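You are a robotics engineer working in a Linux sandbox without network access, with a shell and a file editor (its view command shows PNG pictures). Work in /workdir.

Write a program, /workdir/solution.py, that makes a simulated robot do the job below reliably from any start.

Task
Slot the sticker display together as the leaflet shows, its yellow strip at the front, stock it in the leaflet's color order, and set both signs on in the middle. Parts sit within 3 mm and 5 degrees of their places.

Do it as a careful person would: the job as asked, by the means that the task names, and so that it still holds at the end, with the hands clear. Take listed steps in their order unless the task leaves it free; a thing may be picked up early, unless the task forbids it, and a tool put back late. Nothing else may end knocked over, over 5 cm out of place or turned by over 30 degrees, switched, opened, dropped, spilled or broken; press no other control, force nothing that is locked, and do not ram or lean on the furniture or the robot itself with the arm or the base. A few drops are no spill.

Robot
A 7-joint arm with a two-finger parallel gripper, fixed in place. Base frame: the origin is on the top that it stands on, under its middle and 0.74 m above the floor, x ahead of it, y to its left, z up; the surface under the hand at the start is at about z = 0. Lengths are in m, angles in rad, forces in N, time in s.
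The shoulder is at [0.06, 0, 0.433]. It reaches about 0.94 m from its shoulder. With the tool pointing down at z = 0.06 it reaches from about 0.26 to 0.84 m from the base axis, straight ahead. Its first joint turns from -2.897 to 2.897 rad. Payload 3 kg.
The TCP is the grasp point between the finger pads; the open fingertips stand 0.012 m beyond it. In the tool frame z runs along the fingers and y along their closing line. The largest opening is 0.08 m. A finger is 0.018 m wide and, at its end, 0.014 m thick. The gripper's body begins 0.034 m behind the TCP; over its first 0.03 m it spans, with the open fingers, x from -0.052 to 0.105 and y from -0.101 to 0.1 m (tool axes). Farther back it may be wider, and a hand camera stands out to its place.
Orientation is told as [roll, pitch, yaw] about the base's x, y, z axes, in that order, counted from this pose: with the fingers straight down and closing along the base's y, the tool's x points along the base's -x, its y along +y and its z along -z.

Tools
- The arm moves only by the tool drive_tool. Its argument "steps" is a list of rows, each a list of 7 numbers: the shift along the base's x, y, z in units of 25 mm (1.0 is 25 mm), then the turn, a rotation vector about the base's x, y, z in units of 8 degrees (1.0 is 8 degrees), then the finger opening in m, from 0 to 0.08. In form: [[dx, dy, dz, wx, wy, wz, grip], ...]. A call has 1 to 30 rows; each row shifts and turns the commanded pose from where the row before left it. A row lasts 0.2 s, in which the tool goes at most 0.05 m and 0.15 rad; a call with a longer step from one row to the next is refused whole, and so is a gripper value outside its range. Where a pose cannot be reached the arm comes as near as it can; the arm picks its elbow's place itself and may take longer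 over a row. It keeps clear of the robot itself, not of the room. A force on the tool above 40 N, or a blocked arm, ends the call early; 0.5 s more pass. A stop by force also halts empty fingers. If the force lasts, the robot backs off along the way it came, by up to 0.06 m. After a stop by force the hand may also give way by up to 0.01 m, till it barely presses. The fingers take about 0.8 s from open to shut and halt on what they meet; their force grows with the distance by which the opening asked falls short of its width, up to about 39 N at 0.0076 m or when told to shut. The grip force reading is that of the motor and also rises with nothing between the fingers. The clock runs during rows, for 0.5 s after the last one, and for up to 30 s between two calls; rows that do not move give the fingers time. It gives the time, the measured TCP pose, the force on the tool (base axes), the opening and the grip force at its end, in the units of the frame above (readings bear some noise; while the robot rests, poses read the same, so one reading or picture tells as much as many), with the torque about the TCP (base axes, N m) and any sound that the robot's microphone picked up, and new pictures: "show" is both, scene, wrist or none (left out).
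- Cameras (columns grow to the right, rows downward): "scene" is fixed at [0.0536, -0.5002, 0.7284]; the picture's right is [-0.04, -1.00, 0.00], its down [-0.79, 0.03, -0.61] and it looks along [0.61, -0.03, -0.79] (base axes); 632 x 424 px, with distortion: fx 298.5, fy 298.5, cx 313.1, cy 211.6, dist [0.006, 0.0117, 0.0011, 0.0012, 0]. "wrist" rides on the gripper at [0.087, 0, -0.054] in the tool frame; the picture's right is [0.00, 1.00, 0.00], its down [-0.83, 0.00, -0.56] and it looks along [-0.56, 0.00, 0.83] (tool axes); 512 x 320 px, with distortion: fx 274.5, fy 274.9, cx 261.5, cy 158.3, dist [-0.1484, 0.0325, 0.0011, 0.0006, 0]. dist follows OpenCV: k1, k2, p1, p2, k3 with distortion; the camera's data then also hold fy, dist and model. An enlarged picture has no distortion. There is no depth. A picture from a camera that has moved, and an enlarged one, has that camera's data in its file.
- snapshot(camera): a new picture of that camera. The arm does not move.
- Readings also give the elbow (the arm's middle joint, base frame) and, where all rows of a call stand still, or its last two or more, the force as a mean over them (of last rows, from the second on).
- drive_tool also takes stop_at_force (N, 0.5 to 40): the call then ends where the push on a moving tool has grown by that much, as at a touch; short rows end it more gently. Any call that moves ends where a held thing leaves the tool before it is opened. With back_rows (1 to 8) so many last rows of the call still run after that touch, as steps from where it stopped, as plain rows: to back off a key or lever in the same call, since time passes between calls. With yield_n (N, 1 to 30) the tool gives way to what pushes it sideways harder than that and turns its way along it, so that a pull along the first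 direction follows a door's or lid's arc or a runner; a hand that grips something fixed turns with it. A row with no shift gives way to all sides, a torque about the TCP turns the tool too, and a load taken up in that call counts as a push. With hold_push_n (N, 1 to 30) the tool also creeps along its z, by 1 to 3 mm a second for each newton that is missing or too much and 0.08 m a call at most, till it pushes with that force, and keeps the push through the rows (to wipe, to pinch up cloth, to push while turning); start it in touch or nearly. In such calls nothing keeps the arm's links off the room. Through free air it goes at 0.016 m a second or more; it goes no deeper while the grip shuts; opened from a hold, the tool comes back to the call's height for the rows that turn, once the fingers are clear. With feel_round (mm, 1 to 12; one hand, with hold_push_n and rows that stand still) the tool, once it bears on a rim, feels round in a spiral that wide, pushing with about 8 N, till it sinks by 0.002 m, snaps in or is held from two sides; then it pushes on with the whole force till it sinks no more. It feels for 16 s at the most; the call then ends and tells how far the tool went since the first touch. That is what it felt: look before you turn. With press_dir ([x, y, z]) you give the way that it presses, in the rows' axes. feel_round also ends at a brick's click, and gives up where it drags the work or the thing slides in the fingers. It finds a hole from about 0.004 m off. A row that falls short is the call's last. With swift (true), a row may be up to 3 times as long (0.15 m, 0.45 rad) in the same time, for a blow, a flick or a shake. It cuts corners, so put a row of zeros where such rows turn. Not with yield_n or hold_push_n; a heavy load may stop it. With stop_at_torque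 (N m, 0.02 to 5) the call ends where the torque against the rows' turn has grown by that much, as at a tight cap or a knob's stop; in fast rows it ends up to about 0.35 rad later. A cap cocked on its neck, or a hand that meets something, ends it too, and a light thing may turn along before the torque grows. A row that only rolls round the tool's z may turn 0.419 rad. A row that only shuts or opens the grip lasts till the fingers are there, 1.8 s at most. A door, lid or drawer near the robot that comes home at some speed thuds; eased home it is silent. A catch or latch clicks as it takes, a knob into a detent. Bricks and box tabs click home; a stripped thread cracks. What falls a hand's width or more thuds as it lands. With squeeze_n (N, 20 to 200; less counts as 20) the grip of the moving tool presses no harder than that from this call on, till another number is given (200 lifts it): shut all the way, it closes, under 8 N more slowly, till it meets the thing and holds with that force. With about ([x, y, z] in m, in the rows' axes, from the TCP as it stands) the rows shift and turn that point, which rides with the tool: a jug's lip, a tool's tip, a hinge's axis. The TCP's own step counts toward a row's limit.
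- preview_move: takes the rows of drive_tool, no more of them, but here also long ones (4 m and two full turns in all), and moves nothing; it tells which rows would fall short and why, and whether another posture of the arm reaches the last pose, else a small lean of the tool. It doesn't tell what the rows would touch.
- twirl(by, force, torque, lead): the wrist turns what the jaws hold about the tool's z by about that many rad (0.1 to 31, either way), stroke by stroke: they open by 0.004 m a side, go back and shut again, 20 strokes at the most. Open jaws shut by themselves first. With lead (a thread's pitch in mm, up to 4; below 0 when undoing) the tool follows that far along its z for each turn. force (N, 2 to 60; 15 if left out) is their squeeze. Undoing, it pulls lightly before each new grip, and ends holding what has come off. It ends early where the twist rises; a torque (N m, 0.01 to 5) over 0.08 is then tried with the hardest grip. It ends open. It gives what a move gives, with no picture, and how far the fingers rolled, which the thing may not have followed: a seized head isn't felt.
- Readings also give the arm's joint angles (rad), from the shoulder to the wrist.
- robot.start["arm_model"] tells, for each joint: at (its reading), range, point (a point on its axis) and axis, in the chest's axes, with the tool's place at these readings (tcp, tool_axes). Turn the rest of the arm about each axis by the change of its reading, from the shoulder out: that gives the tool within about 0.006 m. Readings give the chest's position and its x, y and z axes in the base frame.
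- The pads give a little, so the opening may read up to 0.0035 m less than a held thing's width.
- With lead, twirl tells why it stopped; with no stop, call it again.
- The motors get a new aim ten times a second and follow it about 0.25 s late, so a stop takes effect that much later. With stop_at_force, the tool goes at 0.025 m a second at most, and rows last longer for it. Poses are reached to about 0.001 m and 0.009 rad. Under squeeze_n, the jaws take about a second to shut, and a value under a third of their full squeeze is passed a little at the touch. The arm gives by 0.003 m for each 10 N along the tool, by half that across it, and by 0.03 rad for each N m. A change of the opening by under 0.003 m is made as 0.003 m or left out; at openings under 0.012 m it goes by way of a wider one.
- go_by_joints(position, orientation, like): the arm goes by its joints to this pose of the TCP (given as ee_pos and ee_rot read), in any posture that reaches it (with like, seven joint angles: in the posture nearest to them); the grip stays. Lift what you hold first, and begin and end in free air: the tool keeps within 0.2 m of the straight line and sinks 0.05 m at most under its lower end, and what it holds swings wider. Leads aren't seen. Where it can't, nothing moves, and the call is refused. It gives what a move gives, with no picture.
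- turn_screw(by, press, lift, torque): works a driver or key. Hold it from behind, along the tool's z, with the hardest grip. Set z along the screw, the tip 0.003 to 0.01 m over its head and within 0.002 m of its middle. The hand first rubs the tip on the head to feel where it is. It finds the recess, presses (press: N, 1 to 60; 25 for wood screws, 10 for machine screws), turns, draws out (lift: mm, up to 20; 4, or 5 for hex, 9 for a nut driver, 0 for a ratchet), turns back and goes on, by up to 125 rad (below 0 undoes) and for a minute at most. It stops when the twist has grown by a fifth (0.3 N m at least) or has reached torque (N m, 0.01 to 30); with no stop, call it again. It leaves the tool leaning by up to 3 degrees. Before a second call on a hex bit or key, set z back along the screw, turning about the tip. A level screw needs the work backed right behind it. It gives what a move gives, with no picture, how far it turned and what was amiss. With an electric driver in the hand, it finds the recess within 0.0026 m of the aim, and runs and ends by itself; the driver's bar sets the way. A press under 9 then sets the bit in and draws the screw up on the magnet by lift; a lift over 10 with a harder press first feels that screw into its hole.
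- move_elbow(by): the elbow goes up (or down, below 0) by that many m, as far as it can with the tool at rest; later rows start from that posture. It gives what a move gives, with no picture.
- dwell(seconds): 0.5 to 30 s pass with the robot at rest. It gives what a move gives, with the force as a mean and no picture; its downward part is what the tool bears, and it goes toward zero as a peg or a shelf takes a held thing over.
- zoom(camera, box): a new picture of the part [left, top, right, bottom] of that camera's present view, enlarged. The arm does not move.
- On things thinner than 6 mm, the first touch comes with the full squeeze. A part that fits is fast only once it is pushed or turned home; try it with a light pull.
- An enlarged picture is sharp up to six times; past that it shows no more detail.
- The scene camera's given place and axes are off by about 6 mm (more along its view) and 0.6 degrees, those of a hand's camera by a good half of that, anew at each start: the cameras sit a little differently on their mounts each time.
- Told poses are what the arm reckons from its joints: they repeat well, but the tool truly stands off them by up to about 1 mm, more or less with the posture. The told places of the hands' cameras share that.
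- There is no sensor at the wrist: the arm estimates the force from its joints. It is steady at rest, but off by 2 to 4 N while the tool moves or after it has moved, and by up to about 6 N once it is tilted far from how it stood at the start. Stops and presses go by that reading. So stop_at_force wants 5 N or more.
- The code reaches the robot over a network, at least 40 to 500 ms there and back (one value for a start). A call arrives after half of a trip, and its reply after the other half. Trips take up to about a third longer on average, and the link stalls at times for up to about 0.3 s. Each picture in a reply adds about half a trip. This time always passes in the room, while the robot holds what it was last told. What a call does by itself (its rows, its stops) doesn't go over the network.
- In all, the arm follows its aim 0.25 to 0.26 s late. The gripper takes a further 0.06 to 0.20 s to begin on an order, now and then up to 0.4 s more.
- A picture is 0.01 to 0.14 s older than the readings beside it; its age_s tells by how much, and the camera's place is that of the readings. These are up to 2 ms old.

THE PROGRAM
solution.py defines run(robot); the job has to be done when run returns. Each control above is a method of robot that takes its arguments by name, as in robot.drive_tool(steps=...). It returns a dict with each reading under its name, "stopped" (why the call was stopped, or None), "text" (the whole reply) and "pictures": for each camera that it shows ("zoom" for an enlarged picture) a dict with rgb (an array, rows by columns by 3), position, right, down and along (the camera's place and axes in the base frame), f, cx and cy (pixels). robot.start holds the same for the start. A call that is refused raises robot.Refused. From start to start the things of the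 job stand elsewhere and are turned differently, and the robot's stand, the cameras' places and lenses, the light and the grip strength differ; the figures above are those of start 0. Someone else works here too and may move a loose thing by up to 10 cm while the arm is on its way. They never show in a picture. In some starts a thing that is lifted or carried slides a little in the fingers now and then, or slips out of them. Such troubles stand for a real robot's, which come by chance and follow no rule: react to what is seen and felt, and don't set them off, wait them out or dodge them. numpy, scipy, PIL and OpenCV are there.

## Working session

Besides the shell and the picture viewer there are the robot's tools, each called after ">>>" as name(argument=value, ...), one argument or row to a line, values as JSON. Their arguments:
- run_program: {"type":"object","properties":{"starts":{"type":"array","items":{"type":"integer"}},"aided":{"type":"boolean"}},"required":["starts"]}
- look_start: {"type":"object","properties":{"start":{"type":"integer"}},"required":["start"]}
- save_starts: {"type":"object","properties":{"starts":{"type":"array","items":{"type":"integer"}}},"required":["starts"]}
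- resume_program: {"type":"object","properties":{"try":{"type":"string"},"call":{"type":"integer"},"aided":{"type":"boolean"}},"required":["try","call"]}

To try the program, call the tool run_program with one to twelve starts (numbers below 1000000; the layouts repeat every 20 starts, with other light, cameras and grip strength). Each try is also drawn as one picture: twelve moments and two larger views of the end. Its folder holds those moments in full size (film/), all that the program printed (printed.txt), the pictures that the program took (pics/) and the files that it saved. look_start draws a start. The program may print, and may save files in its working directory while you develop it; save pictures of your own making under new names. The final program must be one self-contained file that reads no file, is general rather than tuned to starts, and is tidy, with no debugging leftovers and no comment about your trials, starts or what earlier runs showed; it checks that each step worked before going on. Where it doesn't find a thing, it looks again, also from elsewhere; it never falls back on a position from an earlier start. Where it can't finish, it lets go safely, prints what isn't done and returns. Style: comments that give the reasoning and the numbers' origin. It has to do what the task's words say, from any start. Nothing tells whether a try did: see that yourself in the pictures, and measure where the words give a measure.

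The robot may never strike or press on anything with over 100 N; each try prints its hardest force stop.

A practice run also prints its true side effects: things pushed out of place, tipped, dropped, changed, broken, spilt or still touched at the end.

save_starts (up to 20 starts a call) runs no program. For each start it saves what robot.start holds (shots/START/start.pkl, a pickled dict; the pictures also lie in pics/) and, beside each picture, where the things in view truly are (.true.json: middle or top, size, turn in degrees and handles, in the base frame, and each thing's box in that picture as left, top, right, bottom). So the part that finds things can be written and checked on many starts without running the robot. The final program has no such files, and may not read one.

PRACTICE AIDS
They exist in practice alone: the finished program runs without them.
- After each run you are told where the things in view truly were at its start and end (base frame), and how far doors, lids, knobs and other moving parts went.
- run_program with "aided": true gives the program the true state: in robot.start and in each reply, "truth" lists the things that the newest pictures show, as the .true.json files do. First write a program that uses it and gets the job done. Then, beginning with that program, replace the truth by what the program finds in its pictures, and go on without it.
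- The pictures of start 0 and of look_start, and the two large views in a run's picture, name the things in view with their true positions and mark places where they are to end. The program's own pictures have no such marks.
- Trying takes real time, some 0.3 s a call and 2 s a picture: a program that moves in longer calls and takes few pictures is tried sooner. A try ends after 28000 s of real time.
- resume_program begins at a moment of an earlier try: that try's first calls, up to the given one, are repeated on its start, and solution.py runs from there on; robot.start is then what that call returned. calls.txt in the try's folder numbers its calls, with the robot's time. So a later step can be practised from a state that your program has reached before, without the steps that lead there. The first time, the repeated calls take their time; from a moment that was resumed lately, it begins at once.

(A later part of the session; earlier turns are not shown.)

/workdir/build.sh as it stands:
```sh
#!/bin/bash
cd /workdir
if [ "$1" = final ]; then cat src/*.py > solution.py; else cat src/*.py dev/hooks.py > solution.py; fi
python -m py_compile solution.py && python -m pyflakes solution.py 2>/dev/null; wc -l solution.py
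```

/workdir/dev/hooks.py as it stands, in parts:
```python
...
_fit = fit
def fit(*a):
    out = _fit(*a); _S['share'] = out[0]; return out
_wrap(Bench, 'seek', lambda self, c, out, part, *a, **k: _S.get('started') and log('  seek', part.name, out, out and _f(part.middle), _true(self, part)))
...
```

>>> run_program(
  starts=[120,121,123,124,127,128,129,130,131,135,136,138],
)

```text
start 120: the program ran to its end; ended at 848 s after 379 calls; force stops 0; side effects: none; picture: runs/033_start120/film.png
truly, at the start (base frame, m): low step middle [0.301, -0.219, 0.021], turned -133.0 degrees; high step middle [0.262, -0.191, 0.033], turned 45.0 degrees; stepped side middle [0.38, -0.112, 0.06], turned 45.0 degrees; stepped side middle [0.426, -0.066, 0.06], turned 45.0 degrees; slotted rail middle [0.463, -0.393, 0.02], turned 45.0 degrees; slotted rail middle [0.424, -0.354, 0.02], turned 45.0 degrees; slotted rail middle [0.385, -0.315, 0.02], turned 45.0 degrees; back panel middle [0.346, -0.276, 0.032], turned 45.0 degrees; red sticker box middle [0.717, 0.03, 0.041], turned 77.0 degrees; orange sticker box middle [0.675, -0.158, 0.041], turned 10.0 degrees; yellow sticker box middle [0.878, 0.017, 0.041], turned -80.0 degrees; green sticker box middle [0.583, -0.278, 0.041], turned -61.0 degrees; teal sticker box middle [0.865, 0.087, 0.041], turned 26.0 degrees; blue sticker box middle [0.774, -0.063, 0.041], turned -106.0 degrees; purple sticker box middle [0.803, -0.107, 0.041], turned 30.0 degrees; pink sticker box middle [0.643, 0.208, 0.041], turned 85.0 degrees
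truly, at the end (base frame, m): stepped side middle [0.608, -0.078, 0.07], turned 45.0 degrees; stepped side middle [0.503, -0.184, 0.07], turned 45.0 degrees; slotted rail middle [0.547, -0.122, 0.086], turned 45.0 degrees; slotted rail middle [0.581, -0.156, 0.038], turned 45.0 degrees; slotted rail middle [0.564, -0.139, 0.062], turned 45.0 degrees; back panel middle [0.53, -0.105, 0.098], turned 45.0 degrees; red sticker box middle [0.539, -0.182, 0.059], turned 45.0 degrees; orange sticker box middle [0.572, -0.147, 0.059], turned 45.0 degrees; yellow sticker box middle [0.606, -0.114, 0.059], turned 45.0 degrees; green sticker box middle [0.521, -0.165, 0.083], turned 45.0 degrees; teal sticker box middle [0.556, -0.13, 0.083], turned 45.0 degrees; blue sticker box middle [0.588, -0.097, 0.083], turned -135.0 degrees; purple sticker box middle [0.504, -0.148, 0.107], turned 45.0 degrees; pink sticker box middle [0.538, -0.114, 0.107], turned 45.0 degrees; brown sticker box middle [0.571, -0.081, 0.107], turned 45.0 degrees; large sign middle [0.53, -0.105, 0.146], turned 45.0 degrees
The display is built, stocked and signed.

start 121: the program ran to its end; ended at 679 s after 338 calls; force stops 0; side effects: none; picture: runs/033_start121/film.png
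truly, at the start (base frame, m): low step middle [0.375, -0.163, 0.021], turned 45.0 degrees; high step middle [0.332, -0.12, 0.033], turned 45.0 degrees; stepped side middle [0.451, -0.041, 0.06], turned 45.0 degrees; stepped side middle [0.497, 0.005, 0.06], turned 45.0 degrees; slotted rail middle [0.534, -0.322, 0.02], turned 45.0 degrees; slotted rail middle [0.495, -0.283, 0.02], turned 45.0 degrees; slotted rail middle [0.456, -0.244, 0.02], turned 45.0 degrees; back panel middle [0.417, -0.205, 0.032], turned 45.0 degrees; red sticker box middle [0.726, 0.043, 0.041], turned 152.0 degrees; orange sticker box middle [0.841, -0.041, 0.041], turned 56.0 degrees; yellow sticker box middle [0.872, 0.168, 0.041], turned 149.0 degrees; green sticker box middle [0.87, 0.022, 0.041], turned -36.0 degrees; teal sticker box middle [0.91, 0.074, 0.041], turned 28.0 degrees; blue sticker box middle [0.695, 0.115, 0.041], turned 60.0 degrees; purple sticker box middle [0.823, 0.066, 0.041], turned 161.0 degrees; pink sticker box middle [0.779, 0.279, 0.041], turned -162.0 degrees
truly, at the end (base frame, m): high step middle [0.611, -0.044, 0.051], turned 45.0 degrees; stepped side middle [0.679, -0.007, 0.07], turned 45.0 degrees; stepped side middle [0.574, -0.113, 0.07], turned 45.0 degrees; slotted rail middle [0.653, -0.086, 0.038], turned 45.0 degrees; slotted rail middle [0.635, -0.069, 0.062], turned 45.0 degrees; slotted rail middle [0.618, -0.052, 0.086], turned 45.0 degrees; back panel middle [0.601, -0.034, 0.098], turned 45.0 degrees; red sticker box middle [0.61, -0.11, 0.059], turned -135.0 degrees; orange sticker box middle [0.643, -0.077, 0.059], turned 45.0 degrees; yellow sticker box middle [0.677, -0.043, 0.059], turned -135.0 degrees; green sticker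 box middle [0.592, -0.093, 0.083], turned 45.0 degrees; teal sticker box middle [0.627, -0.059, 0.083], turned 45.0 degrees; blue sticker box middle [0.66, -0.027, 0.083], turned 45.0 degrees; purple sticker box middle [0.575, -0.076, 0.107], turned -135.0 degrees; pink sticker box middle [0.61, -0.043, 0.107], turned -135.0 degrees; brown sticker box middle [0.643, -0.01, 0.107], turned 45.0 degrees
The display is built, stocked and signed.

start 123: the program ran to its end; ended at 808 s after 370 calls; force stops 0; side effects: none; picture: runs/033_start123/film.png
truly, at the start (base frame, m): low step middle [0.293, -0.274, 0.021], turned 45.0 degrees; high step middle [0.303, -0.163, 0.033], turned 42.0 degrees; stepped side middle [0.38, -0.112, 0.06], turned 45.0 degrees; stepped side middle [0.426, -0.066, 0.06], turned 45.0 degrees; slotted rail middle [0.463, -0.393, 0.02], turned 45.0 degrees; slotted rail middle [0.424, -0.354, 0.02], turned 45.0 degrees; slotted rail middle [0.385, -0.315, 0.02], turned 45.0 degrees; back panel middle [0.346, -0.276, 0.032], turned 45.0 degrees; red sticker box middle [0.694, 0.064, 0.041], turned -32.0 degrees; orange sticker box middle [0.709, -0.136, 0.041], turned 142.0 degrees; yellow sticker box middle [0.702, -0.189, 0.041], turned 137.0 degrees; green sticker box middle [0.666, -0.222, 0.041], turned -14.0 degrees; teal sticker box middle [0.853, 0.076, 0.041], turned -142.0 degrees; blue sticker box middle [0.826, 0.129, 0.041], turned -34.0 degrees; purple sticker box middle [0.686, 0.238, 0.041], turned -97.0 degrees; pink sticker box middle [0.909, 0.038, 0.041], turned -151.0 degrees
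truly, at the end (base frame, m): stepped side middle [0.608, -0.078, 0.07], turned 45.0 degrees; stepped side middle [0.503, -0.184, 0.07], turned 45.0 degrees; slotted rail middle [0.564, -0.14, 0.062], turned 45.0 degrees; slotted rail middle [0.582, -0.157, 0.038], turned 45.0 degrees; slotted rail middle [0.547, -0.123, 0.086], turned 45.0 degrees; back panel middle [0.53, -0.105, 0.098], turned 45.0 degrees; red sticker box middle [0.539, -0.181, 0.059], turned -135.0 degrees; orange sticker box middle [0.572, -0.148, 0.059], turned -135.0 degrees; yellow sticker box middle [0.605, -0.114, 0.059], turned 45.0 degrees; green sticker box middle [0.521, -0.166, 0.083], turned 45.0 degrees; teal sticker box middle [0.555, -0.131, 0.083], turned -135.0 degrees; blue sticker box middle [0.588, -0.098, 0.083], turned -135.0 degrees; purple sticker box middle [0.505, -0.149, 0.107], turned -135.0 degrees; pink sticker box middle [0.539, -0.115, 0.107], turned -135.0 degrees; brown sticker box middle [0.571, -0.082, 0.107], turned 45.0 degrees; large sign middle [0.53, -0.106, 0.146], turned 45.0 degrees
The display is built, stocked and signed.

start 124: the program ran to its end; ended at 746 s after 366 calls; force stops 0; side effects: none; picture: runs/033_start124/film.png
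truly, at the start (base frame, m): low step middle [0.304, -0.233, 0.021], turned 45.0 degrees; high step middle [0.262, -0.191, 0.033], turned 45.0 degrees; stepped side middle [0.38, -0.112, 0.06], turned 45.0 degrees; stepped side middle [0.426, -0.066, 0.06], turned 45.0 degrees; slotted rail middle [0.463, -0.393, 0.02], turned 45.0 degrees; slotted rail middle [0.424, -0.354, 0.02], turned 45.0 degrees; slotted rail middle [0.385, -0.315, 0.02], turned 45.0 degrees; back panel middle [0.346, -0.276, 0.032], turned 45.0 degrees; red sticker box middle [0.912, 0.045, 0.041], turned 39.0 degrees; orange sticker box middle [0.74, 0.221, 0.041], turned 67.0 degrees; yellow sticker box middle [0.665, -0.235, 0.041], turned -90.0 degrees; green sticker box middle [0.805, -0.002, 0.041], turned -68.0 degrees; teal sticker box middle [0.691, -0.165, 0.041], turned -45.0 degrees; blue sticker box middle [0.865, 0.075, 0.041], turned -167.0 degrees; purple sticker box middle [0.694, 0.006, 0.041], turned 80.0 degrees; pink sticker box middle [0.704, 0.153, 0.041], turned -51.0 degrees
truly, at the end (base frame, m): stepped side middle [0.608, -0.078, 0.07], turned 45.0 degrees; stepped side middle [0.503, -0.184, 0.07], turned 45.0 degrees; slotted rail middle [0.564, -0.139, 0.062], turned 45.0 degrees; slotted rail middle [0.581, -0.157, 0.038], turned 45.0 degrees; slotted rail middle [0.547, -0.123, 0.086], turned 45.0 degrees; back panel middle [0.53, -0.105, 0.098], turned 45.0 degrees; red sticker box middle [0.538, -0.182, 0.059], turned 45.0 degrees; orange sticker box middle [0.573, -0.147, 0.059], turned 45.0 degrees; yellow sticker box middle [0.605, -0.114, 0.059], turned -136.0 degrees; green sticker box middle [0.521, -0.164, 0.083], turned -135.0 degrees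; teal sticker box middle [0.556, -0.13, 0.083], turned 45.0 degrees; blue sticker box middle [0.589, -0.097, 0.083], turned -135.0 degrees; purple sticker box middle [0.506, -0.148, 0.107], turned 45.0 degrees; pink sticker box middle [0.539, -0.115, 0.107], turned 45.0 degrees; brown sticker box middle [0.571, -0.08, 0.107], turned 45.0 degrees; large sign middle [0.53, -0.105, 0.146], turned 45.0 degrees
The display is built, stocked and signed.

start 127: the program ran to its end; ended at 883 s after 389 calls; force stops 0; side effects: none; picture: runs/033_start127/film.png
truly, at the start (base frame, m): low step middle [0.259, -0.146, 0.021], turned 40.0 degrees; high step middle [0.262, -0.049, 0.033], turned 45.0 degrees; stepped side middle [0.38, 0.03, 0.06], turned 45.0 degrees; stepped side middle [0.426, 0.076, 0.06], turned 45.0 degrees; slotted rail middle [0.463, -0.251, 0.02], turned 45.0 degrees; slotted rail middle [0.424, -0.212, 0.02], turned 45.0 degrees; slotted rail middle [0.385, -0.173, 0.02], turned 45.0 degrees; back panel middle [0.346, -0.134, 0.032], turned 45.0 degrees; red sticker box middle [0.802, 0.076, 0.041], turned -59.0 degrees; orange sticker box middle [0.845, 0.336, 0.023], turned 51.0 degrees; yellow sticker box middle [0.75, 0.143, 0.041], turned -163.0 degrees; green sticker box middle [0.719, 0.221, 0.041], turned 133.0 degrees; teal sticker box middle [0.907, 0.179, 0.041], turned 163.0 degrees; blue sticker box middle [0.49, 0.185, 0.041], turned 41.0 degrees; purple sticker box middle [0.624, 0.223, 0.041], turned 18.0 degrees; pink sticker box middle [0.764, 0.023, 0.041], turned -68.0 degrees
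truly, at the end (base frame, m): stepped side middle [0.503, -0.042, 0.07], turned 45.0 degrees; stepped side middle [0.608, 0.063, 0.07], turned 45.0 degrees; slotted rail middle [0.565, 0.002, 0.062], turned 45.0 degrees; slotted rail middle [0.547, 0.02, 0.086], turned 45.0 degrees; slotted rail middle [0.582, -0.015, 0.038], turned 45.0 degrees; back panel middle [0.529, 0.037, 0.098], turned 45.0 degrees; red sticker box middle [0.539, -0.04, 0.059], turned -135.0 degrees; orange sticker box middle [0.572, -0.006, 0.059], turned 45.0 degrees; yellow sticker box middle [0.606, 0.027, 0.059], turned -135.0 degrees; green sticker box middle [0.521, -0.023, 0.083], turned 45.0 degrees; teal sticker box middle [0.556, 0.011, 0.083], turned 45.0 degrees; blue sticker box middle [0.59, 0.044, 0.083], turned 45.0 degrees; purple sticker box middle [0.505, -0.005, 0.107], turned -135.0 degrees; pink sticker box middle [0.539, 0.028, 0.107], turned -135.0 degrees; brown sticker box middle [0.571, 0.06, 0.107], turned -135.0 degrees; large sign middle [0.53, 0.037, 0.146], turned 45.0 degrees
The display is built, stocked and signed.

start 128: the program ran to its end; ended at 776 s after 371 calls; force stops 0; side effects: none; picture: runs/033_start128/film.png
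truly, at the start (base frame, m): low step middle [0.304, -0.233, 0.021], turned 45.0 degrees; high step middle [0.262, -0.191, 0.033], turned 45.0 degrees; stepped side middle [0.38, -0.112, 0.06], turned 45.0 degrees; stepped side middle [0.426, -0.066, 0.06], turned 45.0 degrees; slotted rail middle [0.463, -0.393, 0.02], turned 45.0 degrees; slotted rail middle [0.424, -0.354, 0.02], turned 45.0 degrees; slotted rail middle [0.385, -0.315, 0.02], turned 45.0 degrees; back panel middle [0.346, -0.276, 0.032], turned 45.0 degrees; red sticker box middle [0.674, -0.166, 0.041], turned -105.0 degrees; orange sticker box middle [0.536, 0.01, 0.041], turned 137.0 degrees; yellow sticker box middle [0.611, 0.065, 0.041], turned -78.0 degrees; green sticker box middle [0.539, 0.065, 0.041], turned -45.0 degrees; teal sticker box middle [0.887, -0.013, 0.041], turned -34.0 degrees; blue sticker box middle [0.716, -0.189, 0.041], turned 46.0 degrees; purple sticker box middle [0.757, 0.136, 0.041], turned -137.0 degrees; pink sticker box middle [0.791, -0.045, 0.041], turned -170.0 degrees
truly, at the end (base frame, m): stepped side middle [0.608, -0.078, 0.07], turned 45.0 degrees; stepped side middle [0.502, -0.184, 0.07], turned 45.0 degrees; slotted rail middle [0.564, -0.14, 0.062], turned 45.0 degrees; slotted rail middle [0.581, -0.157, 0.038], turned 45.0 degrees; slotted rail middle [0.546, -0.122, 0.086], turned 45.0 degrees; back panel middle [0.529, -0.105, 0.098], turned 45.0 degrees; red sticker box middle [0.537, -0.182, 0.059], turned -135.0 degrees; orange sticker box middle [0.572, -0.147, 0.059], turned 45.0 degrees; yellow sticker box middle [0.605, -0.115, 0.059], turned -135.0 degrees; green sticker box middle [0.521, -0.165, 0.083], turned -135.0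 degrees; teal sticker box middle [0.555, -0.131, 0.083], turned -135.0 degrees; blue sticker box middle [0.59, -0.098, 0.083], turned 45.0 degrees; purple sticker box middle [0.504, -0.148, 0.107], turned -135.0 degrees; pink sticker box middle [0.537, -0.114, 0.107], turned -135.0 degrees; brown sticker box middle [0.571, -0.08, 0.107], turned 45.0 degrees; large sign middle [0.529, -0.105, 0.146], turned 45.0 degrees
The display is built, stocked and signed.

start 129: the program ran to its end; ended at 729 s after 344 calls; force stops 0; side effects: none; picture: runs/033_start129/film.png
truly, at the start (base frame, m): low step middle [0.304, -0.233, 0.021], turned 45.0 degrees; high step middle [0.262, -0.191, 0.033], turned 45.0 degrees; stepped side middle [0.38, -0.112, 0.06], turned 45.0 degrees; stepped side middle [0.426, -0.066, 0.06], turned 45.0 degrees; slotted rail middle [0.463, -0.393, 0.02], turned 45.0 degrees; slotted rail middle [0.424, -0.354, 0.02], turned 45.0 degrees; slotted rail middle [0.385, -0.315, 0.02], turned 45.0 degrees; back panel middle [0.346, -0.276, 0.032], turned 45.0 degrees; red sticker box middle [0.732, 0.182, 0.041], turned -44.0 degrees; orange sticker box middle [0.605, 0.19, 0.041], turned -170.0 degrees; yellow sticker box middle [0.657, 0.091, 0.041], turned 167.0 degrees; green sticker box middle [0.694, 0.223, 0.041], turned 47.0 degrees; teal sticker box middle [0.889, -0.016, 0.041], turned 156.0 degrees; blue sticker box middle [0.657, -0.192, 0.041], turned -136.0 degrees; purple sticker box middle [0.757, 0.094, 0.041], turned -114.0 degrees; pink sticker box middle [0.871, 0.059, 0.041], turned 166.0 degrees
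truly, at the end (base frame, m): stepped side middle [0.607, -0.078, 0.07], turned 45.0 degrees; stepped side middle [0.503, -0.184, 0.07], turned 45.0 degrees; slotted rail middle [0.581, -0.158, 0.038], turned 45.0 degrees; slotted rail middle [0.564, -0.14, 0.062], turned 45.0 degrees; slotted rail middle [0.547, -0.123, 0.086], turned 45.0 degrees; back panel middle [0.529, -0.105, 0.098], turned 45.0 degrees; red sticker box middle [0.538, -0.182, 0.059], turned -135.0 degrees; orange sticker box middle [0.572, -0.148, 0.059], turned -135.0 degrees; yellow sticker box middle [0.605, -0.114, 0.059], turned 45.0 degrees; green sticker box middle [0.521, -0.165, 0.083], turned 45.0 degrees; teal sticker box middle [0.554, -0.132, 0.083], turned -135.0 degrees; blue sticker box middle [0.587, -0.098, 0.083], turned -135.0 degrees; purple sticker box middle [0.505, -0.149, 0.107], turned -135.0 degrees; pink sticker box middle [0.538, -0.115, 0.107], turned -135.0 degrees; brown sticker box middle [0.57, -0.081, 0.107], turned 44.0 degrees; large sign middle [0.529, -0.106, 0.146], turned 45.0 degrees
The display is built, stocked and signed.

start 130: the program ran to its end; ended at 976 s after 402 calls; force stops 0; side effects: none; picture: runs/033_start130/film.png
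truly, at the start (base frame, m): low step middle [0.304, -0.233, 0.021], turned 45.0 degrees; high step middle [0.262, -0.191, 0.033], turned 45.0 degrees; stepped side middle [0.38, -0.112, 0.06], turned 45.0 degrees; stepped side middle [0.426, -0.066, 0.06], turned 45.0 degrees; slotted rail middle [0.463, -0.393, 0.02], turned 45.0 degrees; slotted rail middle [0.424, -0.354, 0.02], turned 45.0 degrees; slotted rail middle [0.385, -0.315, 0.02], turned 45.0 degrees; back panel middle [0.346, -0.276, 0.032], turned 45.0 degrees; red sticker box middle [0.704, -0.142, 0.041], turned 20.0 degrees; orange sticker box middle [0.725, 0.035, 0.041], turned 118.0 degrees; yellow sticker box middle [0.46, -0.053, 0.041], turned -27.0 degrees; green sticker box middle [0.465, 0.025, 0.041], turned 51.0 degrees; teal sticker box middle [0.843, 0.192, 0.009], turned 143.0 degrees; blue sticker box middle [0.813, -0.04, 0.041], turned -52.0 degrees; purple sticker box middle [0.75, -0.118, 0.041], turned -53.0 degrees; pink sticker box middle [0.863, 0.061, 0.041], turned 106.0 degrees
truly, at the end (base frame, m): stepped side middle [0.502, -0.184, 0.07], turned 45.0 degrees; stepped side middle [0.608, -0.079, 0.07], turned 45.0 degrees; slotted rail middle [0.563, -0.14, 0.062], turned 45.0 degrees; slotted rail middle [0.581, -0.157, 0.038], turned 45.0 degrees; slotted rail middle [0.547, -0.123, 0.086], turned 45.0 degrees; back panel middle [0.53, -0.105, 0.098], turned 45.0 degrees; red sticker box middle [0.538, -0.182, 0.059], turned 45.0 degrees; orange sticker box middle [0.572, -0.149, 0.059], turned 45.0 degrees; yellow sticker box middle [0.604, -0.115, 0.059], turned 45.0 degrees; green sticker box middle [0.521, -0.165, 0.083], turned 45.0 degrees; teal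 sticker box middle [0.554, -0.132, 0.083], turned -135.0 degrees; blue sticker box middle [0.588, -0.097, 0.083], turned -135.0 degrees; purple sticker box middle [0.505, -0.148, 0.107], turned -135.0 degrees; pink sticker box middle [0.538, -0.116, 0.107], turned 45.0 degrees; brown sticker box middle [0.572, -0.082, 0.107], turned -135.0 degrees; large sign middle [0.529, -0.106, 0.146], turned 45.0 degrees
The display is built, stocked and signed.

start 131: the program ran to its end; ended at 1227 s after 443 calls; force stops 0; side effects: none; picture: runs/033_start131/film.png
truly, at the start (base frame, m): low step middle [0.375, -0.233, 0.021], turned 45.0 degrees; high step middle [0.332, -0.191, 0.033], turned 45.0 degrees; stepped side middle [0.451, -0.112, 0.06], turned 45.0 degrees; stepped side middle [0.497, -0.066, 0.06], turned 45.0 degrees; slotted rail middle [0.534, -0.393, 0.02], turned 45.0 degrees; slotted rail middle [0.495, -0.354, 0.02], turned 45.0 degrees; slotted rail middle [0.456, -0.315, 0.02], turned 45.0 degrees; back panel middle [0.417, -0.276, 0.032], turned 45.0 degrees; red sticker box middle [0.838, 0.256, 0.009], turned -56.0 degrees; orange sticker box middle [0.787, -0.081, 0.041], turned 7.0 degrees; yellow sticker box middle [0.718, -0.211, 0.041], turned 28.0 degrees; green sticker box middle [0.867, -0.058, 0.041], turned 61.0 degrees; teal sticker box middle [0.755, -0.154, 0.041], turned -84.0 degrees; blue sticker box middle [0.706, -0.006, 0.041], turned -178.0 degrees; purple sticker box middle [0.763, 0.21, 0.041], turned 143.0 degrees; pink sticker box middle [0.682, 0.182, 0.041], turned 113.0 degrees
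truly, at the end (base frame, m): stepped side middle [0.679, -0.078, 0.07], turned 45.0 degrees; stepped side middle [0.573, -0.184, 0.07], turned 45.0 degrees; slotted rail middle [0.617, -0.122, 0.086], turned 45.0 degrees; slotted rail middle [0.652, -0.157, 0.038], turned 45.0 degrees; slotted rail middle [0.635, -0.14, 0.062], turned 45.0 degrees; back panel middle [0.6, -0.105, 0.098], turned 45.0 degrees; red sticker box middle [0.609, -0.182, 0.059], turned 45.0 degrees; orange sticker box middle [0.643, -0.147, 0.059], turned 45.0 degrees; yellow sticker box middle [0.676, -0.115, 0.059], turned 45.0 degrees; green sticker box middle [0.591, -0.165, 0.083], turned 45.0 degrees; teal sticker box middle [0.626, -0.131, 0.083], turned -135.0 degrees; blue sticker box middle [0.66, -0.098, 0.083], turned -135.0 degrees; purple sticker box middle [0.575, -0.149, 0.107], turned 45.0 degrees; pink sticker box middle [0.609, -0.115, 0.107], turned 45.0 degrees; brown sticker box middle [0.641, -0.082, 0.107], turned 45.0 degrees; large sign middle [0.6, -0.106, 0.146], turned 45.0 degrees
The display is built, stocked and signed.

start 135: the program ran to its end; ended at 761 s after 384 calls; force stops 0; side effects: none; picture: runs/033_start135/film.png
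truly, at the start (base frame, m): low step middle [0.269, 0.085, 0.021], turned 45.0 degrees; high step middle [0.226, 0.127, 0.033], turned 45.0 degrees; stepped side middle [0.345, 0.206, 0.06], turned 45.0 degrees; stepped side middle [0.391, 0.252, 0.06], turned 45.0 degrees; slotted rail middle [0.428, -0.074, 0.02], turned 45.0 degrees; slotted rail middle [0.389, -0.035, 0.02], turned 45.0 degrees; slotted rail middle [0.35, 0.003, 0.02], turned 45.0 degrees; back panel middle [0.311, 0.042, 0.032], turned 45.0 degrees; red sticker box middle [0.585, 0.355, 0.041], turned -14.0 degrees; orange sticker box middle [0.677, 0.148, 0.041], turned 97.0 degrees; yellow sticker box middle [0.675, 0.537, 0.041], turned -43.0 degrees; green sticker box middle [0.82, 0.281, 0.041], turned 57.0 degrees; teal sticker box middle [0.512, 0.42, 0.041], turned 32.0 degrees; blue sticker box middle [0.682, 0.247, 0.041], turned 155.0 degrees; purple sticker box middle [0.62, 0.121, 0.041], turned -40.0 degrees; pink sticker box middle [0.743, 0.416, 0.041], turned 148.0 degrees
truly, at the end (base frame, m): high step middle [0.505, 0.203, 0.051], turned 45.0 degrees; stepped side middle [0.573, 0.24, 0.07], turned 45.0 degrees; stepped side middle [0.468, 0.134, 0.07], turned 45.0 degrees; slotted rail middle [0.512, 0.196, 0.086], turned 45.0 degrees; slotted rail middle [0.529, 0.179, 0.062], turned 45.0 degrees; slotted rail middle [0.546, 0.161, 0.038], turned 45.0 degrees; back panel middle [0.495, 0.213, 0.098], turned 45.0 degrees; red sticker box middle [0.503, 0.136, 0.059], turned -135.0 degrees; orange sticker box middle [0.537, 0.171, 0.059], turned 45.0 degrees; yellow sticker box middle [0.57, 0.204, 0.059], turned 45.0 degrees; green sticker box middle [0.487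, 0.154, 0.083], turned 45.0 degrees; teal sticker box middle [0.52, 0.187, 0.083], turned 45.0 degrees; blue sticker box middle [0.554, 0.22, 0.083], turned -135.0 degrees; purple sticker box middle [0.47, 0.171, 0.107], turned 45.0 degrees; pink sticker box middle [0.504, 0.204, 0.107], turned -135.0 degrees; brown sticker box middle [0.536, 0.236, 0.107], turned -135.0 degrees
The display is built, stocked and signed.

start 136: the program ran to its end; ended at 770 s after 367 calls; force stops 0; side effects: none; picture: runs/033_start136/film.png
truly, at the start (base frame, m): low step middle [0.289, -0.233, 0.021], turned -143.0 degrees; high step middle [0.262, -0.191, 0.033], turned 45.0 degrees; stepped side middle [0.38, -0.112, 0.06], turned 45.0 degrees; stepped side middle [0.426, -0.066, 0.06], turned 45.0 degrees; slotted rail middle [0.463, -0.393, 0.02], turned 45.0 degrees; slotted rail middle [0.424, -0.354, 0.02], turned 45.0 degrees; slotted rail middle [0.385, -0.315, 0.02], turned 45.0 degrees; back panel middle [0.346, -0.276, 0.032], turned 45.0 degrees; red sticker box middle [0.737, 0.189, 0.041], turned 61.0 degrees; orange sticker box middle [0.762, 0.009, 0.041], turned -74.0 degrees; yellow sticker box middle [0.863, 0.052, 0.041], turned -65.0 degrees; green sticker box middle [0.537, -0.001, 0.041], turned -137.0 degrees; teal sticker box middle [0.598, 0.17, 0.041], turned -19.0 degrees; blue sticker box middle [0.67, -0.176, 0.041], turned 100.0 degrees; purple sticker box middle [0.716, -0.139, 0.041], turned 67.0 degrees; pink sticker box middle [0.799, -0.04, 0.041], turned 75.0 degrees
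truly, at the end (base frame, m): stepped side middle [0.503, -0.183, 0.07], turned 45.0 degrees; stepped side middle [0.609, -0.078, 0.07], turned 45.0 degrees; slotted rail middle [0.547, -0.122, 0.086], turned 45.0 degrees; slotted rail middle [0.564, -0.14, 0.062], turned 45.0 degrees; slotted rail middle [0.582, -0.157, 0.038], turned 45.0 degrees; back panel middle [0.529, -0.105, 0.098], turned 45.0 degrees; red sticker box middle [0.539, -0.182, 0.059], turned 45.0 degrees; orange sticker box middle [0.573, -0.148, 0.059], turned -135.0 degrees; yellow sticker box middle [0.607, -0.114, 0.059], turned 45.0 degrees; green sticker box middle [0.522, -0.164, 0.083], turned -136.0 degrees; teal sticker box middle [0.556, -0.131, 0.083], turned 45.0 degrees; blue sticker box middle [0.588, -0.097, 0.083], turned 45.0 degrees; purple sticker box middle [0.506, -0.146, 0.107], turned 45.0 degrees; pink sticker box middle [0.539, -0.113, 0.107], turned 45.0 degrees; brown sticker box middle [0.573, -0.079, 0.107], turned 45.0 degrees; large sign middle [0.53, -0.104, 0.146], turned 45.0 degrees
The display is built, stocked and signed.

start 138: the program ran to its end; ended at 2130 s after 738 calls; force stops 0; side effects: none; picture: runs/033_start138/film.png
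truly, at the start (base frame, m): low step middle [0.304, -0.233, 0.021], turned 45.0 degrees; high step middle [0.262, -0.191, 0.033], turned 45.0 degrees; stepped side middle [0.38, -0.112, 0.06], turned 45.0 degrees; stepped side middle [0.426, -0.066, 0.06], turned 45.0 degrees; slotted rail middle [0.463, -0.393, 0.02], turned 45.0 degrees; slotted rail middle [0.424, -0.354, 0.02], turned 45.0 degrees; slotted rail middle [0.385, -0.315, 0.02], turned 45.0 degrees; back panel middle [0.346, -0.276, 0.032], turned 45.0 degrees; red sticker box middle [0.818, 0.059, 0.041], turned -23.0 degrees; orange sticker box middle [0.614, 0.208, 0.041], turned 116.0 degrees; yellow sticker box middle [0.625, -0.216, 0.041], turned 65.0 degrees; green sticker box middle [0.682, 0.113, 0.041], turned -72.0 degrees; teal sticker box middle [0.923, 0.018, 0.041], turned -24.0 degrees; blue sticker box middle [0.864, -0.045, 0.041], turned -123.0 degrees; purple sticker box middle [0.665, -0.163, 0.041], turned 65.0 degrees; pink sticker box middle [0.869, 0.088, 0.041], turned -134.0 degrees
truly, at the end (base frame, m): low step middle [0.557, -0.133, 0.039], turned 45.0 degrees; high step middle [0.54, -0.116, 0.051], turned 45.0 degrees; stepped side middle [0.607, -0.078, 0.07], turned 45.0 degrees; stepped side middle [0.503, -0.184, 0.07], turned 45.0 degrees; slotted rail middle [0.564, -0.139, 0.062], turned 45.0 degrees; slotted rail middle [0.582, -0.157, 0.038], turned 45.0 degrees; slotted rail middle [0.547, -0.122, 0.086], turned 45.0 degrees; back panel middle [0.529, -0.106, 0.098], turned 45.0 degrees; orange sticker box middle [0.572, -0.149, 0.059], turned 45.0 degrees; yellow sticker box middle [0.605, -0.115, 0.059], turned 45.0 degrees; green sticker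 box middle [0.682, 0.113, 0.041], turned -72.0 degrees; teal sticker box middle [0.923, 0.018, 0.041], turned -24.0 degrees; blue sticker box middle [0.864, -0.045, 0.041], turned -123.0 degrees; purple sticker box middle [0.665, -0.163, 0.041], turned 65.0 degrees; brown sticker box middle [0.777, -0.108, 0.041], turned -49.0 degrees; large sign middle [0.626, 0.138, 0.054], turned 45.0 degrees
The red box is given up for now: the time is up.
The blue box is given up for now: the time is up.
The teal box is given up for now: the time is up.
The green box is given up for now: the time is up.
The brown box is given up for now: the time is up.
The pink box is given up for now: the time is up.
The purple box is given up for now: the time is up.
The header sign is given up for now: the time is up.
The red box is given up for now: the time is up.
The blue box is given up for now: the time is up.
The teal box is given up for now: the time is up.
The green box is given up for now: the time is up.
The brown box is given up for now: the time is up.
The pink box is given up for now: the time is up.
The purple box is given up for now: the time is up.
The header sign is given up for now: the time is up.
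Not in place: red box, blue box, teal box, green box, brown box, pink box, purple box, header sign.
```

```bash
cd /workdir; cp solution.py /tmp/final_033.py; ls runs/033_start138 runs/033_start138/film; ls runs/033_start138/pics | wc -l; ls runs/033_start138/pics | sed -n '1,6p'; sed -n '200,206p' runs/033_start138/calls.txt | cut -c1-200
```

```text
runs/033_start138:
calls.txt
film
film.png
pics
printed.txt
solution.py

runs/033_start138/film:
00_0s.png
01_62s.png
02_120s.png
03_211s.png
04_333s.png
05_476s.png
06_734s.png
07_968s.png
08_1204s.png
09_1496s.png
10_1747s.png
11_2130s.png
590
000_scene.json
000_scene.png
000_wrist.json
000_wrist.png
001_zoom.json
001_zoom.png
200 606.0 s drive_tool
201 612.0 s drive_tool
202 612.2 s zoom
203 620.8 s drive_tool
204 620.9 s zoom
205 625.1 s drive_tool
206 626.2 s go_by_joints
```

View /workdir/runs/033_start138/film.png

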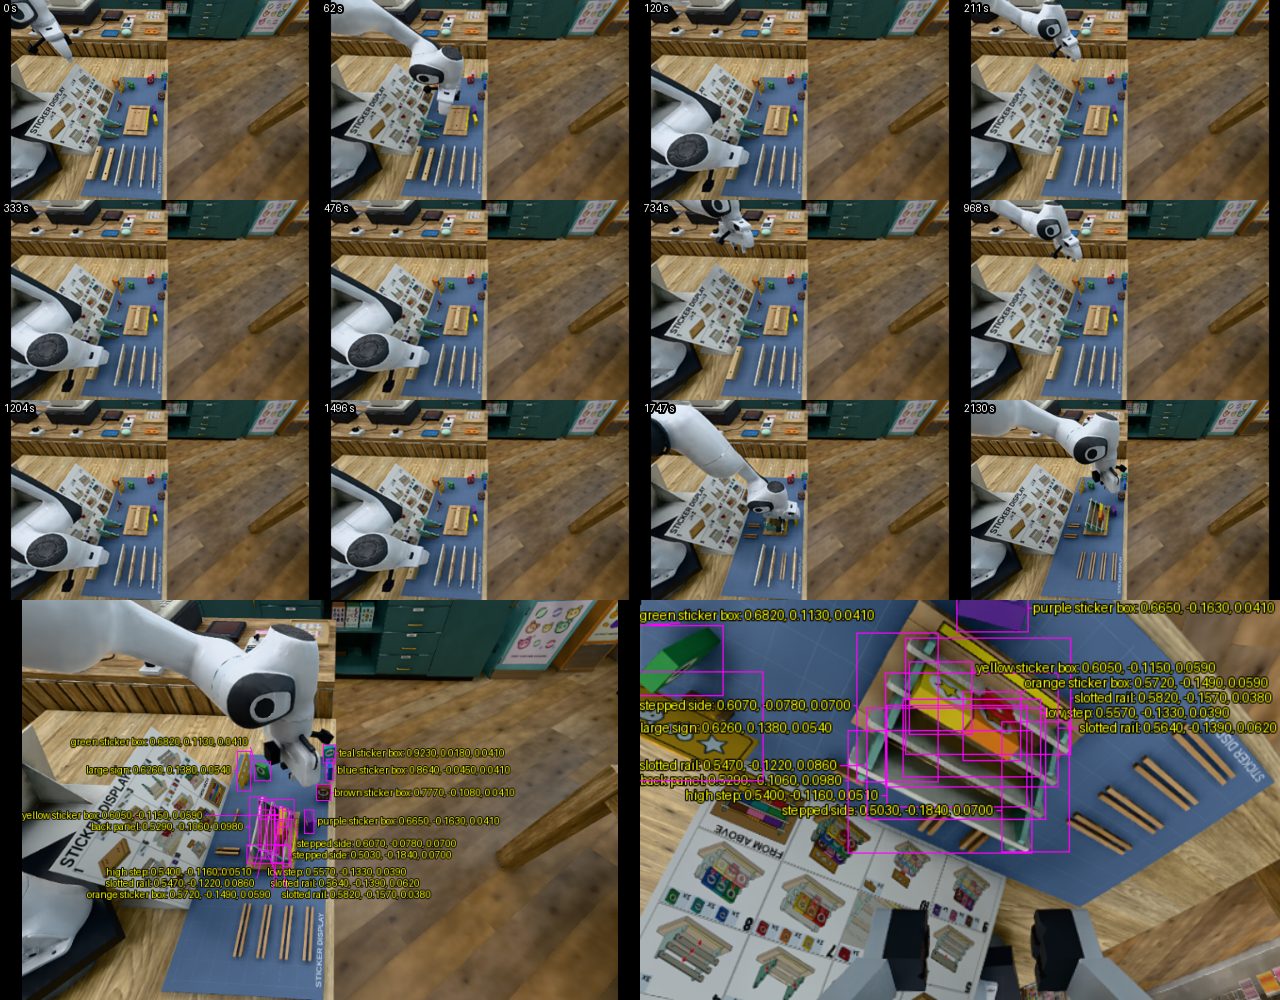

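```bash
cd /workdir; ./build.sh; echo '{"real": 420, "scene": 0, "until": "side"}' > dev/cfg.json
```

```text
2599 solution.py
```

>>> run_program(
  starts=[138],
  aided=true,
)

```text
start 138: the program crashed; ended at 44 s after 17 calls; force stops 0; side effects: none; picture: runs/034_start138/film.png
truly, at the start (base frame, m): low step middle [0.304, -0.233, 0.021], turned 45.0 degrees; high step middle [0.262, -0.191, 0.033], turned 45.0 degrees; stepped side middle [0.38, -0.112, 0.06], turned 45.0 degrees; stepped side middle [0.426, -0.066, 0.06], turned 45.0 degrees; slotted rail middle [0.463, -0.393, 0.02], turned 45.0 degrees; slotted rail middle [0.424, -0.354, 0.02], turned 45.0 degrees; slotted rail middle [0.385, -0.315, 0.02], turned 45.0 degrees; back panel middle [0.346, -0.276, 0.032], turned 45.0 degrees; red sticker box middle [0.818, 0.059, 0.041], turned -23.0 degrees; orange sticker box middle [0.614, 0.208, 0.041], turned 116.0 degrees; yellow sticker box middle [0.625, -0.216, 0.041], turned 65.0 degrees; green sticker box middle [0.682, 0.113, 0.041], turned -72.0 degrees; teal sticker box middle [0.923, 0.018, 0.041], turned -24.0 degrees; blue sticker box middle [0.864, -0.045, 0.041], turned -123.0 degrees; purple sticker box middle [0.665, -0.163, 0.041], turned 65.0 degrees; pink sticker box middle [0.869, 0.088, 0.041], turned -134.0 degrees
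truly, at the end (base frame, m): low step middle [0.304, -0.233, 0.021], turned 45.0 degrees; high step middle [0.262, -0.191, 0.033], turned 45.0 degrees; stepped side middle [0.38, -0.112, 0.06], turned 45.0 degrees; stepped side middle [0.426, -0.066, 0.06], turned 45.0 degrees; slotted rail middle [0.463, -0.393, 0.02], turned 45.0 degrees; slotted rail middle [0.424, -0.354, 0.02], turned 45.0 degrees; slotted rail middle [0.385, -0.315, 0.02], turned 45.0 degrees; back panel middle [0.346, -0.276, 0.032], turned 45.0 degrees; red sticker box middle [0.818, 0.059, 0.041], turned -23.0 degrees; orange sticker box middle [0.614, 0.208, 0.041], turned 116.0 degrees; yellow sticker box middle [0.625, -0.216, 0.041], turned 65.0 degrees; green sticker box middle [0.682, 0.113, 0.041], turned -72.0 degrees; teal sticker box middle [0.923, 0.018, 0.041], turned -24.0 degrees; blue sticker box middle [0.864, -0.045, 0.041], turned -123.0 degrees; purple sticker box middle [0.665, -0.163, 0.041], turned 65.0 degrees; pink sticker box middle [0.869, 0.088, 0.041], turned -134.0 degrees
Traceback (most recent call last):
  File "solution.py", line 2596, in run
    try: _run(_Robot(robot, start))
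         ~~~~^^^^^^^^^^^^^^^^^^^^^^
  File "solution.py", line 2427, in run
    job.prepare()
    ~~~~~~~~~~~^^
  File "solution.py", line 2402, in prepare
    views = self.survey()
  File "solution.py", line 1657, in survey
    self.calibrate(views)
    ~~~~~~~~~~~~~~^^^^^^^
  File "solution.py", line 1640, in calibrate
    share, _ = fit([self.base], views, others, self.base.pose, spread, (14, 9, 5, 3, 2, 2), loose, fingers=True)
               ~~~^^^^^^^^^^^^^^^^^^^^^^^^^^^^^^^^^^^^^^^^^^^^^^^^^^^^^^^^^^^^^^^^^^^^^^^^^^^^^^^^^^^^^^^^^^^^^^
TypeError: fit() got an unexpected keyword argument 'fingers'
```

```bash
cd /workdir; cut -c1-170 runs/034_start138/log.txt | head -50
```

```text
[  0    0s] CFG /workdir/runs/034_start138 None
[ 10   24s]   unwound [0.614, -0.222, -0.581, 2.227, -0.131, 1.105, 0.105] [0.007, -0.183, -0.007, 2.229, 0.003, 1.098, -0.002]
[ 17   44s] Traceback (most recent call last):
  File "solution.py", line 2596, in run
    try: _run(_Robot(robot, start))
         ~~~~^^^^^^^^^^^^^^^^^^^^^^
  File "solution.py", line 2427, in run
    job.prepare()
    ~~~~~~~~~~~^^
  File "solution.py", line 2402, in prepare
    views = self.survey()
  File "solution.py", line 1657, in survey
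    self.calibrate(views)
    ~~~~~~~~~~~~~~^^^^^^^
  File "solution.py", line 1640, in calibrate
    share, _ = fit([self.base], views, others, self.base.pose, spread, (14, 9, 5, 3, 2, 2), loose, fingers=True)
               ~~~^^^^^^^^^^^^^^^^^^^^^^^^^^^^^^^^^^^^^^^^^^^^^^^^^^^^^^^^^^^^^^^^^^^^^^^^^^^^^^^^^^^^^^^^^^^^^^
TypeError: fit() got an unexpected keyword argument 'fingers'
```

```bash
cd /workdir; sed -i 's/^def fit(\*a):/def fit(*a, **k):/; s/out = _fit(\*a); /out = _fit(*a, **k); /' dev/hooks.py; ./build.sh
```

```text
2599 solution.py
```

>>> run_program(
  starts=[138],
  aided=true,
)

```text
start 138: the program ran to its end; ended at 288 s after 100 calls; force stops 0; side effects: none; picture: runs/035_start138/film.png
truly, at the start (base frame, m): low step middle [0.304, -0.233, 0.021], turned 45.0 degrees; high step middle [0.262, -0.191, 0.033], turned 45.0 degrees; stepped side middle [0.38, -0.112, 0.06], turned 45.0 degrees; stepped side middle [0.426, -0.066, 0.06], turned 45.0 degrees; slotted rail middle [0.463, -0.393, 0.02], turned 45.0 degrees; slotted rail middle [0.424, -0.354, 0.02], turned 45.0 degrees; slotted rail middle [0.385, -0.315, 0.02], turned 45.0 degrees; back panel middle [0.346, -0.276, 0.032], turned 45.0 degrees; red sticker box middle [0.818, 0.059, 0.041], turned -23.0 degrees; orange sticker box middle [0.614, 0.208, 0.041], turned 116.0 degrees; yellow sticker box middle [0.625, -0.216, 0.041], turned 65.0 degrees; green sticker box middle [0.682, 0.113, 0.041], turned -72.0 degrees; teal sticker box middle [0.923, 0.018, 0.041], turned -24.0 degrees; blue sticker box middle [0.864, -0.045, 0.041], turned -123.0 degrees; purple sticker box middle [0.665, -0.163, 0.041], turned 65.0 degrees; pink sticker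 box middle [0.869, 0.088, 0.041], turned -134.0 degrees
truly, at the end (base frame, m): low step middle [0.557, -0.133, 0.039], turned 45.0 degrees; high step middle [0.54, -0.115, 0.051], turned 45.0 degrees; stepped side middle [0.38, -0.112, 0.06], turned 45.0 degrees; stepped side middle [0.426, -0.066, 0.06], turned 45.0 degrees; slotted rail middle [0.463, -0.393, 0.02], turned 45.0 degrees; slotted rail middle [0.424, -0.354, 0.02], turned 45.0 degrees; slotted rail middle [0.385, -0.315, 0.02], turned 45.0 degrees; back panel middle [0.346, -0.276, 0.032], turned 45.0 degrees; red sticker box middle [0.818, 0.059, 0.041], turned -23.0 degrees; orange sticker box middle [0.614, 0.208, 0.041], turned 116.0 degrees; yellow sticker box middle [0.625, -0.216, 0.041], turned 65.0 degrees; green sticker box middle [0.682, 0.113, 0.041], turned -72.0 degrees; teal sticker box middle [0.923, 0.018, 0.041], turned -24.0 degrees; blue sticker box middle [0.864, -0.045, 0.041], turned -123.0 degrees; purple sticker box middle [0.665, -0.163, 0.041], turned 65.0 degrees; pink sticker box middle [0.869, 0.088, 0.041], turned -134.0 degrees
```

```bash
cd /workdir; cut -c1-170 runs/035_start138/log.txt | head -50
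```

```text
[  0    0s] CFG /workdir/runs/035_start138 None
[ 10   27s]   unwound [1.588, 0.932, -1.92, 2.162, 0.866, 1.463, -0.649] [0.009, -0.187, -0.009, 2.231, 0.0, 1.096, 0.005]
[ 28   93s] LOW STEP real 78 cpu 25 j3 -0.1
[ 30   98s]   seek rear rail False False  TRUE-est (-1 -0 -0) tilt 0/0 yaw 0
[ 32  101s]   last look 1.88 (0.0 -0.0 -0.0)(0.0 -0.0 0.0)  TRUE-est (-0 0 -0) tilt 0/0 yaw -0
[ 36  106s]   held merit 1.83 (-0.4 -0.1 0.4)(0.0 0.0 -0.1) gap 23.0  TRUE-est (-1 0 -0) tilt 0/0 yaw -0
[ 36  106s]   took low step (0 0 21) w 24 open 35 gap 23.0 lean 0 roll 0 price 3.17 r 0.38  TRUE-est (-0 0 -0) tilt 0/0 yaw -0
[ 38  111s]   held merit 1.45 (0.2 0.0 -0.2)(0.0 0.2 -0.1) gap 23.0  TRUE-est (-1 -1 -0) tilt 0/0 yaw -0
[ 39  116s]   lower h=0.6 off (0.8 -0.4) F (0 5 1)  
[ 42  118s]   inspect low step ok 1 merit 1.45 0.7 mm 0.3 deg (0.7 -0.3 -0.1)  TRUE-est (-2 -0 -0) tilt 0/0 yaw -0
[ 42  118s] HIGH STEP real 104 cpu 27 j3 -0.4
[ 44  122s]   track orange box False merit 0.85 (0.0 0.0 0.0)(0.0 0.0 -0.0)  TRUE-est (-1 -0 -0) tilt 0/0 yaw -0
[ 44  122s]   LOST orange box
[ 44  122s]   track green box True merit 1.28 (1.1 -1.1 0.0)(-0.0 0.0 11.2)  TRUE-est (1 -0 -0) tilt 0/0 yaw -11
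[ 44  122s]   seek orange box False False 
[ 46  127s]   seek orange box True (614.4 209.0 41.2)  TRUE-est (-1 -0 -0) tilt 0/0 yaw -1
[ 53  150s]   STUDIED orange box True [1.47, 1.46, 1.45] at (281 198 14) up [-0.  0.  1.]  TRUE-est (-1 -1 -0) tilt 0/0 yaw -1
[ 55  158s]   track orange box False merit 0.78 (0.0 0.0 0.0)(-0.0 0.0 0.0)  TRUE-est (-1 -1 -0) tilt 0/0 yaw -1
[ 55  158s]   LOST orange box
[ 55  158s]   seek orange box False False 
[ 57  163s]   seek orange box True (614.3 208.4 41.2)  TRUE-est (-0 -0 -0) tilt 0/0 yaw -0
[ 64  185s]   STUDIED orange box True [1.49, 1.5, 1.5] at (281 198 14) up [-0. -0.  1.]  TRUE-est (-1 -0 -0) tilt 0/0 yaw -1
[ 66  194s]   track orange box False merit 0.81 (-0.0 0.0 0.0)(-0.0 0.0 0.0)  TRUE-est (-1 -0 -0) tilt 0/0 yaw -1
[ 66  194s]   LOST orange box
[ 66  194s]   seek orange box False False 
[ 68  199s]   seek orange box True (614.3 208.7 41.2)  TRUE-est (-1 -0 -0) tilt 0/0 yaw -0
[ 75  221s]   STUDIED orange box True [1.47, 1.49, 1.49] at (281 198 14) up [-0.  0.  1.]  TRUE-est (-1 -0 -0) tilt 0/0 yaw -1
[ 77  230s]   track orange box False merit 0.82 (0.0 0.0 0.0)(0.0 0.0 0.0)  TRUE-est (-1 -0 -0) tilt 0/0 yaw -1
[ 77  230s]   LOST orange box
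[ 77  230s]   seek orange box False False 
[ 79  235s]   seek orange box True (614.4 208.8 41.2)  TRUE-est (-1 -0 -0) tilt 0/0 yaw -1
[ 86  257s]   STUDIED orange box True [1.46, 1.46, 1.44] at (281 198 14) up [0. 0. 1.]  TRUE-est (-1 -1 -0) tilt 0/0 yaw -0
[ 90  269s]   last look 1.81 (0.4 0.3 -0.0)(-0.0 0.0 0.1)  TRUE-est (-0 -1 -0) tilt 0/0 yaw -0
[ 94  274s]   held merit 1.78 (-0.1 0.0 0.1)(0.1 0.2 -0.2) gap 23.2  TRUE-est (-1 -0 -0) tilt 1/1 yaw 0
[ 94  274s]   took high step (0 0 46) w 24 open 42 gap 23.2 lean 10 roll 0 price 3.39 r 0.32  TRUE-est (-0 -1 -0) tilt 0/0 yaw -0
[ 96  280s]   held merit 1.42 (0.2 -0.1 -0.1)(-0.0 0.1 0.0) gap 23.2  TRUE-est (-1 -0 -0) tilt 0/0 yaw 0
[ 97  285s]   lower h=0.4 off (0.3 -0.1) F (2 4 2)  
[100  287s]   inspect high step ok 1 merit 1.48 0.4 mm 0.3 deg (0.4 0.1 -0.3)  TRUE-est (-0 -0 -0) tilt 0/0 yaw -0
[100  287s] LEFT SIDE real 234 cpu 46 j3 -0.4
[100  287s] STOP until
[100  287s] END real 234
```

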